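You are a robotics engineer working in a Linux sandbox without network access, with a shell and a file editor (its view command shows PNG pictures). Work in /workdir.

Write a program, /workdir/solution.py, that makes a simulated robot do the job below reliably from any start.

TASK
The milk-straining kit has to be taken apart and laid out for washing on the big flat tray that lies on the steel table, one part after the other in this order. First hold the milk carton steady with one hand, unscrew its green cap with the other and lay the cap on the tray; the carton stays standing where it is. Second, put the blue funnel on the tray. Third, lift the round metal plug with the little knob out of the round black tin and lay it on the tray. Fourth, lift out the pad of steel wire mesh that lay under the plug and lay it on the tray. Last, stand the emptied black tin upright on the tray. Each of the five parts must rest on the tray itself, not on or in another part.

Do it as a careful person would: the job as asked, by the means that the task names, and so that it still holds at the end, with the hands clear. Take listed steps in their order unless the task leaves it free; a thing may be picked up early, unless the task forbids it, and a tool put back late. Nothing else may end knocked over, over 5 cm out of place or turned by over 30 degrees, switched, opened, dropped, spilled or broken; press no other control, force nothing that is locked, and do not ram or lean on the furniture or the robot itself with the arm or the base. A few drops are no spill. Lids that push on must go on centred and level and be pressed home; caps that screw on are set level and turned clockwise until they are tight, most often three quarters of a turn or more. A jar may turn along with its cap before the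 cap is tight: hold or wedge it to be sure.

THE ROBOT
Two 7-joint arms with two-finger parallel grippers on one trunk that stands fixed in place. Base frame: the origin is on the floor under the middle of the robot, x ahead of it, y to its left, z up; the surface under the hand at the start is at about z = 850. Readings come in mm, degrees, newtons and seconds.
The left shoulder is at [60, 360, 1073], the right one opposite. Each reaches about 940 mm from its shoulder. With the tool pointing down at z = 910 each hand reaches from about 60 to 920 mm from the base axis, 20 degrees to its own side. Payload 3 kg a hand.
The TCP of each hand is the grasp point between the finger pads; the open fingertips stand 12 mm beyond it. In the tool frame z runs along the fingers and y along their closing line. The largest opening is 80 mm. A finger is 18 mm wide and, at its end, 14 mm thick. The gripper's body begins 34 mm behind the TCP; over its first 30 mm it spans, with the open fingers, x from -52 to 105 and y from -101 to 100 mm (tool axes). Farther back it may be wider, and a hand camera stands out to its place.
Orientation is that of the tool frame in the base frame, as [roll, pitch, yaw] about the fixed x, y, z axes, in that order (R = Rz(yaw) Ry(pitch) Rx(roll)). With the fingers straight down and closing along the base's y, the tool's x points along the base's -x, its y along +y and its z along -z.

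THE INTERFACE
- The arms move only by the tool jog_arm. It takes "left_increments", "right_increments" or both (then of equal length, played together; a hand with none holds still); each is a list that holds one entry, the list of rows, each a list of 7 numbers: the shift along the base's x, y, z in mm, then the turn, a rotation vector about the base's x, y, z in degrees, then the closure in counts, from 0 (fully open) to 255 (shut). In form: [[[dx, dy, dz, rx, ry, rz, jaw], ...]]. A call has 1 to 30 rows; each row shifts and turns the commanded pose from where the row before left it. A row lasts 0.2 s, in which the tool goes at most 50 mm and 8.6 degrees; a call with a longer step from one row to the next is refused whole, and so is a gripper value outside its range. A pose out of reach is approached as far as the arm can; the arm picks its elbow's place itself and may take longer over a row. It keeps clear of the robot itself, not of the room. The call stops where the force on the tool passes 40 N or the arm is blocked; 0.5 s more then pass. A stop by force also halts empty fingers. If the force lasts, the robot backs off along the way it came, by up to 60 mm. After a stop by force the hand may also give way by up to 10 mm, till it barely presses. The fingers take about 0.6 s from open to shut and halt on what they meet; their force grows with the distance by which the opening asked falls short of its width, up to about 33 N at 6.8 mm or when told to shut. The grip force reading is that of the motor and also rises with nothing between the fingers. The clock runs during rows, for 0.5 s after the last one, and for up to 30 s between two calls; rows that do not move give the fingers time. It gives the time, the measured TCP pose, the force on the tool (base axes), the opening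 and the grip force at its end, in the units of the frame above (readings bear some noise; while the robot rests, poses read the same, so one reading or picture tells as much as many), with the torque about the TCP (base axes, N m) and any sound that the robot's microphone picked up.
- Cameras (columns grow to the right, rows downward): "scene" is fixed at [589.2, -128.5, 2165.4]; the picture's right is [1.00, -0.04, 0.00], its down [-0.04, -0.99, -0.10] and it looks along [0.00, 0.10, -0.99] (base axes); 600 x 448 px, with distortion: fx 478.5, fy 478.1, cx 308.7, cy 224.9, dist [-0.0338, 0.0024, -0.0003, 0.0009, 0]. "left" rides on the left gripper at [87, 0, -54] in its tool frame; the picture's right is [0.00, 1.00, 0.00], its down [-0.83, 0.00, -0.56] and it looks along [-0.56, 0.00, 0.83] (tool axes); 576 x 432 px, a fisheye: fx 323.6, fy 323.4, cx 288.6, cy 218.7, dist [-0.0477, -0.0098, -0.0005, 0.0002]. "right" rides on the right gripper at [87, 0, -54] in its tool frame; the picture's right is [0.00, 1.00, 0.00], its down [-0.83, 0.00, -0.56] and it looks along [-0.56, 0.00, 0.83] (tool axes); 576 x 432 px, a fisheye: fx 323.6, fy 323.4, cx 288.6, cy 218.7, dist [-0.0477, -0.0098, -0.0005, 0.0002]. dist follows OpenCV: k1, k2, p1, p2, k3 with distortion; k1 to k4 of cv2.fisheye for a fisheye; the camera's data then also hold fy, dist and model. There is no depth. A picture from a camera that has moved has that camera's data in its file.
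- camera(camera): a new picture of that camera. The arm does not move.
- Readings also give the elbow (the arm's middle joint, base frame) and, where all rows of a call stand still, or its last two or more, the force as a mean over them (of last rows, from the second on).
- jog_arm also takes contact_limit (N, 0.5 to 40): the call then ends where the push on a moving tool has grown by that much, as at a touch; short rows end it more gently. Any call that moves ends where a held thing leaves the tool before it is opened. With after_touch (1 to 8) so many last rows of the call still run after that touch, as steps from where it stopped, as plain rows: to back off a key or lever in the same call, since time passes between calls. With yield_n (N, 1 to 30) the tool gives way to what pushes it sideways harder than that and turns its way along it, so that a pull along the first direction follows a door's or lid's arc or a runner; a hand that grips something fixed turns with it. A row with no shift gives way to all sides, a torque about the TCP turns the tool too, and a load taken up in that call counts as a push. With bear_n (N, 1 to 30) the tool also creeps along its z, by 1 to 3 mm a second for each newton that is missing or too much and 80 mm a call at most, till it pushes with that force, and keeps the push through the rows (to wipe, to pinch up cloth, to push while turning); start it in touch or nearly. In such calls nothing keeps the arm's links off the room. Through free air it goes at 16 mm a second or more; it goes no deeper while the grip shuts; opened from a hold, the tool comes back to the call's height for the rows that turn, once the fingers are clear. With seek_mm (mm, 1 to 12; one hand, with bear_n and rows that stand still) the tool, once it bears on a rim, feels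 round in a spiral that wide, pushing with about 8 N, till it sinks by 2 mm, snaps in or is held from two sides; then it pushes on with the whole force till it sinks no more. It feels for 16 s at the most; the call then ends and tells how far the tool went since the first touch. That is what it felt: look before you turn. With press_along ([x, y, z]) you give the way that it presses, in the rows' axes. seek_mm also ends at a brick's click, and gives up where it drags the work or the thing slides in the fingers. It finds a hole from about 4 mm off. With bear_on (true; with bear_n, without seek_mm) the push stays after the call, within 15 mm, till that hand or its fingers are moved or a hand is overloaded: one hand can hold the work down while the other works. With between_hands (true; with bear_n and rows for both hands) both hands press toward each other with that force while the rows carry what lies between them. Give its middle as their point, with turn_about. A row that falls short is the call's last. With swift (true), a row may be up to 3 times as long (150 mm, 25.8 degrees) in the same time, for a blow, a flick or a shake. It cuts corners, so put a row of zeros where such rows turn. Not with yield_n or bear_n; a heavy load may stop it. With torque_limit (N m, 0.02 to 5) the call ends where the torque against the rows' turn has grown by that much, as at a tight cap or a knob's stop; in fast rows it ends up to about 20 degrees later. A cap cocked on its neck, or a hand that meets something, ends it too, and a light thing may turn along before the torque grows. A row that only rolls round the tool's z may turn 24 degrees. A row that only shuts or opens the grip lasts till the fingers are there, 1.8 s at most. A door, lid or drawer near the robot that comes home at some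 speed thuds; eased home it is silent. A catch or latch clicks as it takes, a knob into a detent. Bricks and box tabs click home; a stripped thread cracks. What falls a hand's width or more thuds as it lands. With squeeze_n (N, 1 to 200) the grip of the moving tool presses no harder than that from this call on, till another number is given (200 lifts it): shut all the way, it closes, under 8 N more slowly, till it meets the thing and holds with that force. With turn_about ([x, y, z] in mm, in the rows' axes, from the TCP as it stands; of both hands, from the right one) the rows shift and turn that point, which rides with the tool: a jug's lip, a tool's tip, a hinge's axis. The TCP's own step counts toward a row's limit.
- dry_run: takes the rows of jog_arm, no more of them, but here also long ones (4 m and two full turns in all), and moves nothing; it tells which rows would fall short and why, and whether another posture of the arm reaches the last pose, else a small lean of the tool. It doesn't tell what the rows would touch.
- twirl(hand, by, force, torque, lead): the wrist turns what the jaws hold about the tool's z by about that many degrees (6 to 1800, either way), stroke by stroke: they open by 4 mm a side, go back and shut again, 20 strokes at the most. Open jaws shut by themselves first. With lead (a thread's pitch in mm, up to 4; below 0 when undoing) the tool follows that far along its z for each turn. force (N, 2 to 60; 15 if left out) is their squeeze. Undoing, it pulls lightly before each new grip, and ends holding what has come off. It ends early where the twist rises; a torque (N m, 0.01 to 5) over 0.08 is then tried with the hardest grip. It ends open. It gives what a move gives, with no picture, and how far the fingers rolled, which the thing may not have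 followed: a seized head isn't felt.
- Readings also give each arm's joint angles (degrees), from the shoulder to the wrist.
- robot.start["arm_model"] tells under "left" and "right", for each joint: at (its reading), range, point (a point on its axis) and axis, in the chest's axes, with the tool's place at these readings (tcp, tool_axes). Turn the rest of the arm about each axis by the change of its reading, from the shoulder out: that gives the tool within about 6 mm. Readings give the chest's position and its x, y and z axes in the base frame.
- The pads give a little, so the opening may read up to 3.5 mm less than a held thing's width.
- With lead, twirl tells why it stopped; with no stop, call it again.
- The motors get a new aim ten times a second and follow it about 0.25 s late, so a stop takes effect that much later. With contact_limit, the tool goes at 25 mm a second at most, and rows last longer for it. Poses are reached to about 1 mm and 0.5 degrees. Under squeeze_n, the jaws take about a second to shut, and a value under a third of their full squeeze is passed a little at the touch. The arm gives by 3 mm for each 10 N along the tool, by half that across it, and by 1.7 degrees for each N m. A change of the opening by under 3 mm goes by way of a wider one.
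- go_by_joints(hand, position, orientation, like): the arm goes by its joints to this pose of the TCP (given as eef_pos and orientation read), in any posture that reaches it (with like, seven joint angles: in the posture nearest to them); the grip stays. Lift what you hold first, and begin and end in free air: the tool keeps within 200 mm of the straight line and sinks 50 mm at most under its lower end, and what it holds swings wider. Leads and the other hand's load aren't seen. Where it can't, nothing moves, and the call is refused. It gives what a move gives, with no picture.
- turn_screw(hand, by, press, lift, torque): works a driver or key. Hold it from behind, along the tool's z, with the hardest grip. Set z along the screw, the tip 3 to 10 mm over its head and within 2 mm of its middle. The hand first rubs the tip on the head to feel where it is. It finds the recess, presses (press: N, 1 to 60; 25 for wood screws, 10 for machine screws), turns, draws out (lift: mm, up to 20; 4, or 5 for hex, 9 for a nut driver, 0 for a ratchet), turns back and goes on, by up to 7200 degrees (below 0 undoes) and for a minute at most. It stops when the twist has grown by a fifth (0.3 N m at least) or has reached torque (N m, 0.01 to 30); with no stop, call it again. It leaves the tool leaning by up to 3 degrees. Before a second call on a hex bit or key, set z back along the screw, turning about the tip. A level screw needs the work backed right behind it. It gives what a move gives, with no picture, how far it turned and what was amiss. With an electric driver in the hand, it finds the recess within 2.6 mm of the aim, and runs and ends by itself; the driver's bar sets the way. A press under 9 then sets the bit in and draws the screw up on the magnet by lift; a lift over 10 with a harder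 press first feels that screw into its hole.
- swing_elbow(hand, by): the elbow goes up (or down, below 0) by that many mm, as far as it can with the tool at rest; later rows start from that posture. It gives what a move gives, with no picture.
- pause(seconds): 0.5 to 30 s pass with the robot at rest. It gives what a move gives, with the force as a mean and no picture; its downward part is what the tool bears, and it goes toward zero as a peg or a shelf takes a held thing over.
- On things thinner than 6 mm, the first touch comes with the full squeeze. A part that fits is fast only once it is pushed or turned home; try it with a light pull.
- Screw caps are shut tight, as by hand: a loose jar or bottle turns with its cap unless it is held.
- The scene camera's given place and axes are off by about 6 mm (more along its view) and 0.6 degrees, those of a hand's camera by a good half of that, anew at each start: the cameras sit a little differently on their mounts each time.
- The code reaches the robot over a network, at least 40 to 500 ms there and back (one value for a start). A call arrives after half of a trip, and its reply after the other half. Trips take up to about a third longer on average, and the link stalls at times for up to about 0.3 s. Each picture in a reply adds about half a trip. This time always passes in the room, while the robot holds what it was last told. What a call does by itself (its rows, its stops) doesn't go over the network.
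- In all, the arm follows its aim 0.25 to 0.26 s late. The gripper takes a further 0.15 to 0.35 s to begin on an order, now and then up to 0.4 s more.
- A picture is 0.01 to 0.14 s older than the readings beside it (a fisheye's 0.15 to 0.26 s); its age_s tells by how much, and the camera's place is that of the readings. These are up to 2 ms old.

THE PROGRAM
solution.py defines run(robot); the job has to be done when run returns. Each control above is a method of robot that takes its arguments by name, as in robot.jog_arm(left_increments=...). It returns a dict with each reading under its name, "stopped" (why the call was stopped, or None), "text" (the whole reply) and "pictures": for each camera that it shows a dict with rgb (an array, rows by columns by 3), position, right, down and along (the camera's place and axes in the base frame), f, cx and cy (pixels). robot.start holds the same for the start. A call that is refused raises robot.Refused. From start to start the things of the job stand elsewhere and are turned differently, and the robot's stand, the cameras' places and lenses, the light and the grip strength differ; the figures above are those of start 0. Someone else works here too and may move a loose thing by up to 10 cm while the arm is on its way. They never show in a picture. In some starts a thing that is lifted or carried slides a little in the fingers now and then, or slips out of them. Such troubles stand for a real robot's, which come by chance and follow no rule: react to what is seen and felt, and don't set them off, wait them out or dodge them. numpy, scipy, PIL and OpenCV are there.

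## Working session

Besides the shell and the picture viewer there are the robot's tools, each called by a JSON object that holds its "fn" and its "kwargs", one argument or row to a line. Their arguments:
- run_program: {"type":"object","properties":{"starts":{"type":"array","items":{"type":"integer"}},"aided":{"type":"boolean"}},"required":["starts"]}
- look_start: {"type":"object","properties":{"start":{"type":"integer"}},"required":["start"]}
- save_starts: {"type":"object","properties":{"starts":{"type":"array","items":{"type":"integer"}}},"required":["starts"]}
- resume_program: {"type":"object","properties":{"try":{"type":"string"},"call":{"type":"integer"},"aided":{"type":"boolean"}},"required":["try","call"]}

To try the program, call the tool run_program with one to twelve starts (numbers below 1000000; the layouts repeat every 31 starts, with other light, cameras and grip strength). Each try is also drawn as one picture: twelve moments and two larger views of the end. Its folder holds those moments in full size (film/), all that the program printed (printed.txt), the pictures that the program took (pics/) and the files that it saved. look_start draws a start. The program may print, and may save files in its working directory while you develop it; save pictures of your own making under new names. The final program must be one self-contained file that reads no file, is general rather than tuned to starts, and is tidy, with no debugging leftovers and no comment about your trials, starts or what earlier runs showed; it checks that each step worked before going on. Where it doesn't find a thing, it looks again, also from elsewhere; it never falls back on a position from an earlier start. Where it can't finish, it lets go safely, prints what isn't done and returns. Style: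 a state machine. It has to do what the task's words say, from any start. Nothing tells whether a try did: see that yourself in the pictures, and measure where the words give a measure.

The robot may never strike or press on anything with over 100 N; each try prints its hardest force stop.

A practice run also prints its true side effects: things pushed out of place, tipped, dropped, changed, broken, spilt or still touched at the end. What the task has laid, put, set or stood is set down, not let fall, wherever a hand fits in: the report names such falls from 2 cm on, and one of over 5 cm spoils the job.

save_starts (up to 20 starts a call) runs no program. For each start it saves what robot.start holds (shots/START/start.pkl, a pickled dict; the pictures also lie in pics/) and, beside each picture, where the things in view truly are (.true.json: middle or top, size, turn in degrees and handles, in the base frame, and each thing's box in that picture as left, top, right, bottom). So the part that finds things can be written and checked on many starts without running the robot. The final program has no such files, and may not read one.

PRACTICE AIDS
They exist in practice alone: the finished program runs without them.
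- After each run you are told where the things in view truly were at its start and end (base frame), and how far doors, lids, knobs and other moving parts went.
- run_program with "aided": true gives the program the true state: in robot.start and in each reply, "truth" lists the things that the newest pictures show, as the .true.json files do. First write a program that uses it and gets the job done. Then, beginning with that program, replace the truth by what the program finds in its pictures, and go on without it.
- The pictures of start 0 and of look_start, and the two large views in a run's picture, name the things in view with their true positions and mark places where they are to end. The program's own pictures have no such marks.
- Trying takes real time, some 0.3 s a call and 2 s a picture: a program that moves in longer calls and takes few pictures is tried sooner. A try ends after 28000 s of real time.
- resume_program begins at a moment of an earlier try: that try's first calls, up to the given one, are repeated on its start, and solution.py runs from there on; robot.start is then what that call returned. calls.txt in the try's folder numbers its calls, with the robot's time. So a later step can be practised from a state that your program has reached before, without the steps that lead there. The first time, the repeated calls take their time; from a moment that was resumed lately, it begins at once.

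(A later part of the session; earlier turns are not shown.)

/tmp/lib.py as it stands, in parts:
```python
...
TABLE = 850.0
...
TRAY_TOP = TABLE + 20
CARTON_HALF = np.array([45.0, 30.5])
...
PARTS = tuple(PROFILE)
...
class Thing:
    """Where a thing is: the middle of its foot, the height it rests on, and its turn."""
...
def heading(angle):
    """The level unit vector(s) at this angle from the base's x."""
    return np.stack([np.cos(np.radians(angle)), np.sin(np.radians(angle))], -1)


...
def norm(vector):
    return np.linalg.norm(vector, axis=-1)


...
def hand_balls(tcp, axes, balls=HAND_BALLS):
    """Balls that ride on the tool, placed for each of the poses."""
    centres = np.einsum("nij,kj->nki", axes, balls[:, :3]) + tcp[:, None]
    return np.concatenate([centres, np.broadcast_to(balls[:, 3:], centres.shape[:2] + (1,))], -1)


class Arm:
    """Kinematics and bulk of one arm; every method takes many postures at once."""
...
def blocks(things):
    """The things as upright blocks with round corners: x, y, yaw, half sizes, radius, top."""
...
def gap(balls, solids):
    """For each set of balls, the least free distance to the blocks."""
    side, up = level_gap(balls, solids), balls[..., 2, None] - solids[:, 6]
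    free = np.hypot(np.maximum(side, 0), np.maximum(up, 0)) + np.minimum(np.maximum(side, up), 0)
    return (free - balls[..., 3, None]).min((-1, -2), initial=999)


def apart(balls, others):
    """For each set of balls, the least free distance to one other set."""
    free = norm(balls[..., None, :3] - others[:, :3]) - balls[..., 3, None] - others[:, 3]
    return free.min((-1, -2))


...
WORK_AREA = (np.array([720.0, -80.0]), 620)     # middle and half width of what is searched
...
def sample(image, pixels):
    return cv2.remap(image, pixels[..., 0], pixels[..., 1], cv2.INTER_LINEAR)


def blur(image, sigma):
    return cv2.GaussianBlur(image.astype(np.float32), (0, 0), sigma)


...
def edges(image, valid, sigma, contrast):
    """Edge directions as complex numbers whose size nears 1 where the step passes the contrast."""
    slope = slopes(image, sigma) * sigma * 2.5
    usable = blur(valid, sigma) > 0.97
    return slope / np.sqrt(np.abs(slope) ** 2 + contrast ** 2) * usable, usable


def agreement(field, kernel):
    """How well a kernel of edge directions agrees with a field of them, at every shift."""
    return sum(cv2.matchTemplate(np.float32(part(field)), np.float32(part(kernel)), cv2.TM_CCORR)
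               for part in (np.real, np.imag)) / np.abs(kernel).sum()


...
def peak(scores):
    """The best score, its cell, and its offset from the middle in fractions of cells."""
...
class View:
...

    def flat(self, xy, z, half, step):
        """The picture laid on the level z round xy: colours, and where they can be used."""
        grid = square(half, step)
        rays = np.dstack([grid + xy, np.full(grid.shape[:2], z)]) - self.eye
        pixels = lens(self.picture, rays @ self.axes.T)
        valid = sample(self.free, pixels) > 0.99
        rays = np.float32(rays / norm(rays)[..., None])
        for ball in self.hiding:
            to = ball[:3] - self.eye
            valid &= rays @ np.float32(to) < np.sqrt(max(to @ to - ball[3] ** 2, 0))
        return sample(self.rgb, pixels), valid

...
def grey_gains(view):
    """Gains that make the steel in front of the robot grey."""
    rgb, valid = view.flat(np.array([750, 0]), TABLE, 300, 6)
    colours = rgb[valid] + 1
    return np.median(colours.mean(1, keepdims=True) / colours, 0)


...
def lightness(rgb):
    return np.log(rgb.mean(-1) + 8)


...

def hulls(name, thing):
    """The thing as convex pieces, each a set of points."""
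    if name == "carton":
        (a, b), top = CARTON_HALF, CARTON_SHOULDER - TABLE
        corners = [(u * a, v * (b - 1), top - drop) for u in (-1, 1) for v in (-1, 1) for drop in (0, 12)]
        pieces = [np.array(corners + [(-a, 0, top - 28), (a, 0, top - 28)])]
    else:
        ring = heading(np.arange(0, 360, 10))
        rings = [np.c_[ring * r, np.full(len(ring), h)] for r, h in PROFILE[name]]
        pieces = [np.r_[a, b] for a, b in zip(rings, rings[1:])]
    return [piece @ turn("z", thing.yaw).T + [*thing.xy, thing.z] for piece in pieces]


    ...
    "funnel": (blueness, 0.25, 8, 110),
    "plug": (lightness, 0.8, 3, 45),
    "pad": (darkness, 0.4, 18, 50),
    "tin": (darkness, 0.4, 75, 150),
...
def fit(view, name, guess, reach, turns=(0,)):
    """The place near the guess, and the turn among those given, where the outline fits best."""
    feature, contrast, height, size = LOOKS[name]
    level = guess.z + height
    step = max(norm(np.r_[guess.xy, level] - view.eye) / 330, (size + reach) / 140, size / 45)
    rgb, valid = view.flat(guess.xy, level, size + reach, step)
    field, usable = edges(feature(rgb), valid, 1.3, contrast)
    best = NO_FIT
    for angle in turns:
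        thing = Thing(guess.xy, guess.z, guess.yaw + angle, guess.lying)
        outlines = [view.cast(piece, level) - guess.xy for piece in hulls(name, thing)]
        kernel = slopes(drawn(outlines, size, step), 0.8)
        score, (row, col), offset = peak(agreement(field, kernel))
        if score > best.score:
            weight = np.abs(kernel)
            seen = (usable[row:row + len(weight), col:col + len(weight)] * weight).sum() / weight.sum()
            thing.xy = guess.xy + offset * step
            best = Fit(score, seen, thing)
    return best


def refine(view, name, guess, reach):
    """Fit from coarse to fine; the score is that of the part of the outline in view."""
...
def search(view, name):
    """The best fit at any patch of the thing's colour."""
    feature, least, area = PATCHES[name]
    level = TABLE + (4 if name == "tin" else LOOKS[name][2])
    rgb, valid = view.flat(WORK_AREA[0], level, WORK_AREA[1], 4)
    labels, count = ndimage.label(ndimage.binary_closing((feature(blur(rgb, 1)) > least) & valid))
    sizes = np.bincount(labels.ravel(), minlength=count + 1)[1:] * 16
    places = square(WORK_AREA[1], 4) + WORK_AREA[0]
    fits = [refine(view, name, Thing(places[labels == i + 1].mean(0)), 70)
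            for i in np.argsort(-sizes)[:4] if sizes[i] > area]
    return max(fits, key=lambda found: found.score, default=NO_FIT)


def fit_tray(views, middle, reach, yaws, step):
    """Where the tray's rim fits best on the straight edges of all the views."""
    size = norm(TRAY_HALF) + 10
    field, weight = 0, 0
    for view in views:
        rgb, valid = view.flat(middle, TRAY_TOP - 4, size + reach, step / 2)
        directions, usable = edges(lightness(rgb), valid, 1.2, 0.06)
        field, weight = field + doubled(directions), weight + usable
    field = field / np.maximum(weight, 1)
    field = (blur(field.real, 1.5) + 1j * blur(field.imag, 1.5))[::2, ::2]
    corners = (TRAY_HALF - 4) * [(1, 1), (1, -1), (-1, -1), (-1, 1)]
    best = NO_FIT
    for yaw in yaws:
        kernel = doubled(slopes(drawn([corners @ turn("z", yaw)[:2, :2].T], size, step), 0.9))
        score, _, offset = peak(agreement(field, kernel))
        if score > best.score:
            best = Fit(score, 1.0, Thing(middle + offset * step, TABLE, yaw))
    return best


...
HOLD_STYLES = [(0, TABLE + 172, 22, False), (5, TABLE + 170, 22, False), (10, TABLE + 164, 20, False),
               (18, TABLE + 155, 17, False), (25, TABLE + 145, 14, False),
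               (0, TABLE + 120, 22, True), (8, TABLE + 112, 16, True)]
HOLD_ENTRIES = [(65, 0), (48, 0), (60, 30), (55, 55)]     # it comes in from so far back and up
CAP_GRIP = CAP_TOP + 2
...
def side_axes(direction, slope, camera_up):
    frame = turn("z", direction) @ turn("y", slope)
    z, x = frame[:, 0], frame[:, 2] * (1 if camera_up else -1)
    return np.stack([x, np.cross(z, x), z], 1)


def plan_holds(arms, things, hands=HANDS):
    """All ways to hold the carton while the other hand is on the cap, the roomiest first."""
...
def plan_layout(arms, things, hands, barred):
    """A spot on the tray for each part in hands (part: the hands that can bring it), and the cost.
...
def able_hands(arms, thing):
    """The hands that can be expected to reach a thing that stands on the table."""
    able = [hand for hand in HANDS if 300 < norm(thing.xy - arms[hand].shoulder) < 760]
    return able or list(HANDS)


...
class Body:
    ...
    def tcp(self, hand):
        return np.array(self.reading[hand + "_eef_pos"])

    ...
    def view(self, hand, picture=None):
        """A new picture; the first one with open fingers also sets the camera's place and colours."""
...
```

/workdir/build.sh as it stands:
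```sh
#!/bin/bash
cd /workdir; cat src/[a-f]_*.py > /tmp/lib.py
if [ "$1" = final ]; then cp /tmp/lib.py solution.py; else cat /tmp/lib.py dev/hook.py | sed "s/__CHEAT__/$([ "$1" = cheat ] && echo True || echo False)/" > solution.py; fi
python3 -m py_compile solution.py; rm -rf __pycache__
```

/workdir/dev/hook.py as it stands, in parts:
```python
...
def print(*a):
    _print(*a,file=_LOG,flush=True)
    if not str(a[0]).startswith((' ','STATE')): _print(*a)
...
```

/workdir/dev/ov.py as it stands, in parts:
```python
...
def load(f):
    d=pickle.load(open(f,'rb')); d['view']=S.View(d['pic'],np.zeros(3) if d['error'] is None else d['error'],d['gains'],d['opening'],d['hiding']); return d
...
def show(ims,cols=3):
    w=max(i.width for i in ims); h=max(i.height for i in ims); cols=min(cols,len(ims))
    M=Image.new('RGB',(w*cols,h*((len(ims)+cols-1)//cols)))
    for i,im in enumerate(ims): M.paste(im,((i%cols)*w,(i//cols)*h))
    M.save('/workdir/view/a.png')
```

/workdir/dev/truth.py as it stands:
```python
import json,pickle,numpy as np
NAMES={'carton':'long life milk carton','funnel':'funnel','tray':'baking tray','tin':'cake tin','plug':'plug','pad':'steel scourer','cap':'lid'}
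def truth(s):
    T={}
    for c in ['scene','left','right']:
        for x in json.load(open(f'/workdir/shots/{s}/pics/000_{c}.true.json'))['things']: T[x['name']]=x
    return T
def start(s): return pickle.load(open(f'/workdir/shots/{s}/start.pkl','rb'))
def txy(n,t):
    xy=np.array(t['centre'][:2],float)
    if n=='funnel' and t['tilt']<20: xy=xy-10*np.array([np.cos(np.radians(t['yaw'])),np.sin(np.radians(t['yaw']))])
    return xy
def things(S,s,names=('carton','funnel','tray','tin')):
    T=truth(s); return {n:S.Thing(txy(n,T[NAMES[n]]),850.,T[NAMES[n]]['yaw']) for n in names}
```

View /workdir/view/a.png

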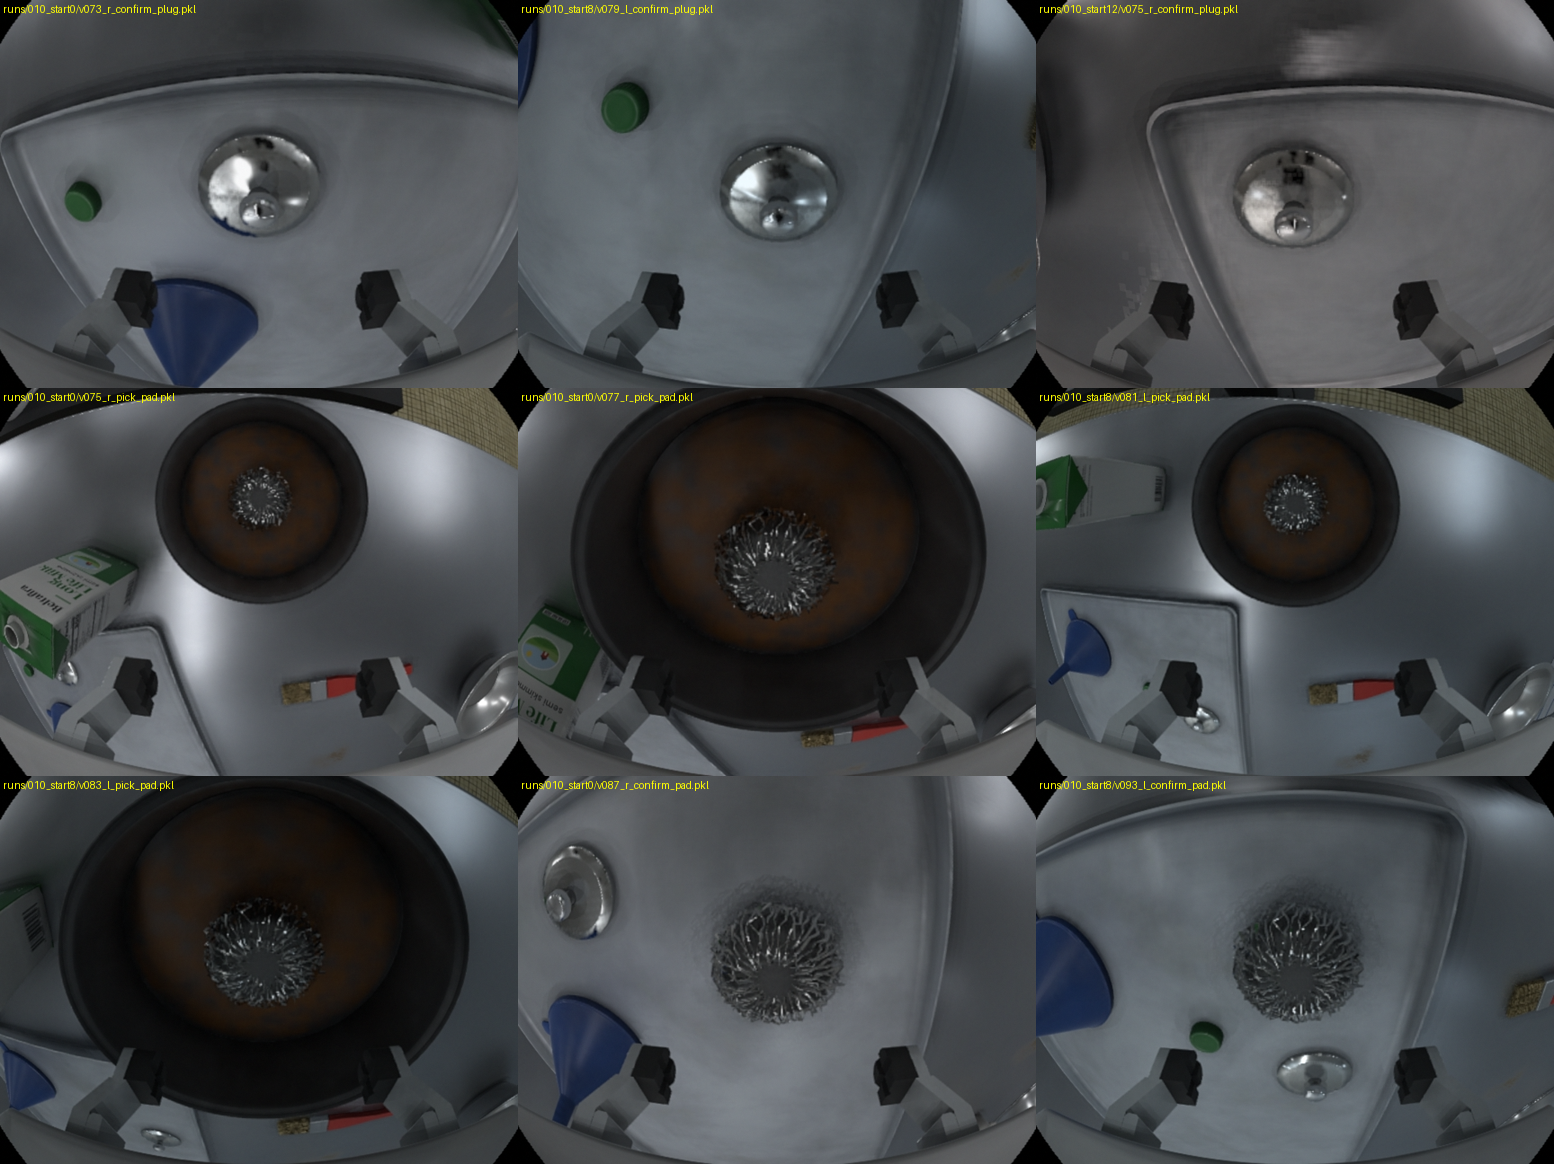

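```bash
cd /workdir && head -32 runs/010_start8/log.txt | cut -c1-140; cat > dev/t_lay.py <<'E'
import sys,time; sys.path[:0]=['/workdir/dev','/tmp']
import lib as S, numpy as np
from truth import *
np.set_printoptions(precision=0,suppress=True,linewidth=170)
for s in range(31):
    st=start(s); arms={h:S.Arm(st,h) for h in S.HANDS}; th=things(S,s); t=time.time()
    out=[]
    for turner in S.HANDS:
        hands={'cap':[turner]}
        for p in S.PARTS[1:]: hands[p]=S.able_hands(arms,th.get(p,th['tin']))
        spots,c=S.plan_layout(arms,th,hands,[]); out.append(round(c,1))
    H=S.plan_holds(arms,th)
    best={h:max([round(x.score) for x in H if x.hand!=h],default=None) for h in S.HANDS}
    print(s,'tray',th['tray'].xy,round(th['tray'].yaw),'carton',th['carton'].xy,'cost by turner L,R',out,'hold score by turner',best,{p:''.join(h[0] for h in v) for p,v in hands.items() if p in('funnel','tin')})
E
python3 dev/t_lay.py
```

```text
STATE survey cap cpu 1
  1 t=2.9 jog11 l [ 329.9  230.7 1329.7] F [-0.4  0.3 -0.6] w 80.1 0.1 q [  8 -42   9 117   6 104  17]  
  2 t=5.9 jog11 r [ 330.2 -230.3 1331. ] F [-0.1 -0.6  0.2] w 80.1 0.1 q [ 13 -41   7 117   5 104  19]  
     see tray 0.68 seen 1.00 [861.9 -44.1] z 850 yaw 3.0  err [0.9 2.9] 0.0
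     see carton 0.58 seen 1.00 [414.6 -13. ] z 850 yaw -88.5  err [3.6 5. ] -0.5
     see funnel 0.63 seen 1.00 [ 441.2 -189.8] z 850 yaw 0.0  err [-1.4  1.2] 
     see tin 0.71 seen 1.00 [412.7 202.5] z 850 yaw 0.0  err [-7.3  2.5] 
STATE reach_carton cap cpu 2
  5 t=12.5 jog12 r [ 379.9 -519.8 1299.6] F [ 0.2  0.3 -0.1] w 80.1 0.0 q [ 17 -39 -27 116 -17 100 -38]  
  6 t=15.8 jog12 l [ 480.4  -14.8 1172.1] F [-0.2  0.8 -0.9] w 80.1 0.0 q [14 11 27 89  6 95 39]  
     see carton 0.71 seen 1.00 [410.6 -18. ] z 850 yaw -88.5  err [-0.4  0. ] -0.5
  8 t=20.7 jog18 l [ 379.9  520.1 1298.9] F [-0.1  0.3  0.1] w 80.1 0.0 q [ -1 -35 -16 117 -10  97 -46]  
reach_carton (cap): no way to hold the carton
STATE recover cap cpu 5
  9 t=23.9 jog4 l [ 380.2  520.  1339.1] F [-0.5  0.5 -0.7] w 80.1 0.0 q [ -1 -32 -16 108  -9 103 -47]  
  10 t=25.4 jog4 r [ 380.6 -519.  1338.8] F [0.  0.  0.1] w 80.1 0.0 q [ 17 -36 -26 108 -16 105 -39]  
STATE reach_carton cap cpu 5
  11 t=28.9 jog5 r [ 379.6 -520.2 1300.1] F [-0.2  0.6 -0.5] w 80.1 0.1 q [ 17 -40 -27 116 -17 100 -37]  
  12 t=33.5 jog19 l [ 467.5  -52.9 1171.5] F [-0.1  0.5  0.2] w 80.1 0.0 q [ 21  18  28  80  -3 101  17]  
     see carton 0.72 seen 1.00 [410.8 -17.5] z 850 yaw -88.5  err [-0.2  0.5] -0.5
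  14 t=38.6 jog19 l [ 379.   520.7 1301.2] F [0.2 0.5 0.9] w 80.1 0.1 q [ -2 -35 -16 116 -10  98 -46]  
  15 t=42.0 go_0 r [ 407.5 -348.6 1243.9] F [ 0.2  0.3 -0.5] w 80.1 0.0 q [ 17 -36 -20 126  12  93 -62]  
  16 t=43.5 go_0 r [ 406.1 -233.  1215.3] F [-0.2 -0.9  0.9] w 80.1 0.1 q [ 18 -32 -16 135  37  88 -82]  
  17 t=45.1 go_0 r [ 405.5 -137.  1187.4] F [-0.6  0.7  0.6] w 80.1 0.1 q [  18  -28  -10  145   67   82 -107]  
  18 t=46.6 go_0 r [ 413.3  -95.8 1150.9] F [ 0.8 -0.2  0.2] w 80.1 0.2 q [  18  -25   -5  153   91   77 -128]  
  19 t=50.8 jog9 r [ 411.4  -95.2 1074.9] F [-0.5  0.2  0.8] w 80.1 0.0 q [  18  -15   -6  155   94   78 -140]  
STATE hold_carton cap cpu 9
  20 t=55.5 jog19 l [ 466.4  -52.1 1172.3] F [ 0.   0.2 -0.5] w 80.1 0.0 q [ 21  18  28  80  -3 101  17]  
     see carton 0.72 seen 1.00 [410.9 -17.6] z 850 yaw -88.5  err [-0.1  0.4] -0.5
  22 t=57.1 jog2 r [ 413.   -95.4 1075. ] F [-0.4  0.2  0.4] w 80.1 0.1 q [  18  -15   -6  155   94   78 -139]  
  23 t=63.3 jog27 r [ 411.1  -41.2 1020.5] F [0.1 0.8 0. ] w 80.1 0.0 q [  22   -4   -1  152  104   75 -149]  
  24 t=66.6 jog1 r [ 411.5  -41.2 1020.3] F [ 1.   0.  -0.2] w 60.0 21.4 q [  22   -4   -1  152  104   76 -149]  
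0 tray [872.   0.] 14 carton [475.  45.] cost by turner L,R [np.float64(6.3), np.float64(5.6)] hold score by turner {'left': 35, 'right': 39} {'funnel': 'lr', 'tin': 'lr'}
1 tray [ 804. -208.] -3 carton [413. -45.] cost by turner L,R [np.float64(3.0), np.float64(2.8)] hold score by turner {'left': 11, 'right': 36} {'funnel': 'lr', 'tin': 'lr'}
2 tray [750. -60.] -90 carton [ 485. -154.] cost by turner L,R [np.float64(2.9), np.float64(2.9)] hold score by turner {'left': 31, 'right': 24} {'funnel': 'l', 'tin': 'lr'}
3 tray [848. -47.] -10 carton [318. -73.] cost by turner L,R [np.float64(4.0), np.float64(3.9)] hold score by turner {'left': 27, 'right': 37} {'funnel': 'lr', 'tin': 'lr'}
4 tray [750. -60.] -90 carton [347. -96.] cost by turner L,R [np.float64(2.7), np.float64(2.8)] hold score by turner {'left': 32, 'right': 33} {'funnel': 'l', 'tin': 'lr'}
5 tray [ 930. -229.] 91 carton [ 349. -191.] cost by turner L,R [np.float64(9.1), np.float64(8.7)] hold score by turner {'left': 30, 'right': 35} {'funnel': 'r', 'tin': 'lr'}
6 tray [800. -60.] -90 carton [ 425. -138.] cost by turner L,R [np.float64(3.1), np.float64(3.0)] hold score by turner {'left': 23, 'right': 36} {'funnel': 'r', 'tin': 'lr'}
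7 tray [916. -54.] 172 carton [462.  36.] cost by turner L,R [np.float64(7.5), np.float64(7.0)] hold score by turner {'left': 34, 'right': 29} {'funnel': 'lr', 'tin': 'lr'}
8 tray [861. -47.] -177 carton [411. -18.] cost by turner L,R [np.float64(4.4), np.float64(4.3)] hold score by turner {'left': 7, 'right': 3} {'funnel': 'lr', 'tin': 'lr'}
9 tray [ 832. -128.] 11 carton [377.   9.] cost by turner L,R [np.float64(3.6), np.float64(3.3)] hold score by turner {'left': 38, 'right': 11} {'funnel': 'lr', 'tin': 'lr'}
10 tray [800. -10.] -90 carton [ 541. -121.] cost by turner L,R [np.float64(3.2), np.float64(3.2)] hold score by turner {'left': 38, 'right': 39} {'funnel': 'lr', 'tin': 'lr'}
11 tray [ 850. -110.] -90 carton [388. -63.] cost by turner L,R [np.float64(3.7), np.float64(3.7)] hold score by turner {'left': 37, 'right': 21} {'funnel': 'r', 'tin': 'lr'}
12 tray [912. -59.] 98 carton [532.  97.] cost by turner L,R [np.float64(7.7), np.float64(6.5)] hold score by turner {'left': 38, 'right': 38} {'funnel': 'l', 'tin': 'lr'}
13 tray [800. -10.] -90 carton [328.  17.] cost by turner L,R [np.float64(3.0), np.float64(3.1)] hold score by turner {'left': 34, 'right': 34} {'funnel': 'lr', 'tin': 'lr'}
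14 tray [800. -60.] -90 carton [523.  14.] cost by turner L,R [np.float64(3.3), np.float64(3.1)] hold score by turner {'left': 18, 'right': 24} {'funnel': 'lr', 'tin': 'lr'}
15 tray [838. -94.] 0 carton [322. -20.] cost by turner L,R [np.float64(3.7), np.float64(3.6)] hold score by turner {'left': 32, 'right': 5} {'funnel': 'lr', 'tin': 'lr'}
16 tray [ 838. -128.] 92 carton [371. -72.] cost by turner L,R [np.float64(3.4), np.float64(3.3)] hold score by turner {'left': 34, 'right': 28} {'funnel': 'lr', 'tin': 'lr'}
17 tray [872.   0.] -173 carton [451.  65.] cost by turner L,R [np.float64(6.0), np.float64(6.0)] hold score by turner {'left': 38, 'right': -10} {'funnel': 'l', 'tin': 'lr'}
18 tray [854. -34.] 2 carton [ 478. -136.] cost by turner L,R [np.float64(5.3), np.float64(5.1)] hold score by turner {'left': 37, 'right': 24} {'funnel': 'lr', 'tin': 'lr'}
19 tray [865. -79.] -155 carton [412.   6.] cost by turner L,R [np.float64(4.7), np.float64(4.5)] hold score by turner {'left': 38, 'right': -13} {'funnel': 'lr', 'tin': 'lr'}
20 tray [ 870. -132.] -176 carton [400. -71.] cost by turner L,R [np.float64(4.2), np.float64(4.1)] hold score by turner {'left': 32, 'right': 31} {'funnel': 'lr', 'tin': 'lr'}
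21 tray [ 800. -110.] -90 carton [510. -29.] cost by turner L,R [np.float64(3.1), np.float64(3.0)] hold score by turner {'left': 17, 'right': 36} {'funnel': 'r', 'tin': 'lr'}
22 tray [800. -60.] -90 carton [ 337. -105.] cost by turner L,R [np.float64(3.1), np.float64(3.0)] hold score by turner {'left': 33, 'right': 28} {'funnel': 'lr', 'tin': 'lr'}
23 tray [800. -60.] -90 carton [ 532. -113.] cost by turner L,R [np.float64(3.2), np.float64(3.2)] hold score by turner {'left': 38, 'right': 34} {'funnel': 'lr', 'tin': 'lr'}
24 tray [ 811. -122.] 89 carton [ 521. -294.] cost by turner L,R [np.float64(3.1), np.float64(3.1)] hold score by turner {'left': None, 'right': 36} {'funnel': 'lr', 'tin': 'lr'}
25 tray [914. -38.] -171 carton [319.  13.] cost by turner L,R [np.float64(8.3), np.float64(7.7)] hold score by turner {'left': -3, 'right': 37} {'funnel': 'lr', 'tin': 'lr'}
26 tray [823. -21.] 1 carton [361.  68.] cost by turner L,R [np.float64(3.5), np.float64(3.5)] hold score by turner {'left': 27, 'right': 29} {'funnel': 'lr', 'tin': 'lr'}
27 tray [800. -60.] -90 carton [321.  28.] cost by turner L,R [np.float64(3.1), np.float64(3.0)] hold score by turner {'left': 37, 'right': 30} {'funnel': 'lr', 'tin': 'lr'}
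28 tray [850. -10.] -90 carton [515. -26.] cost by turner L,R [np.float64(3.4), np.float64(3.4)] hold score by turner {'left': 32, 'right': 31} {'funnel': 'lr', 'tin': 'lr'}
29 tray [893. -37.] -164 carton [292.  55.] cost by turner L,R [np.float64(6.4), np.float64(6.5)] hold score by turner {'left': 33, 'right': 36} {'funnel': 'lr', 'tin': 'lr'}
30 tray [ 750. -110.] -90 carton [467. -35.] cost by turner L,R [np.float64(2.6), np.float64(2.6)] hold score by turner {'left': 35, 'right': 16} {'funnel': 'lr', 'tin': 'lr'}
```

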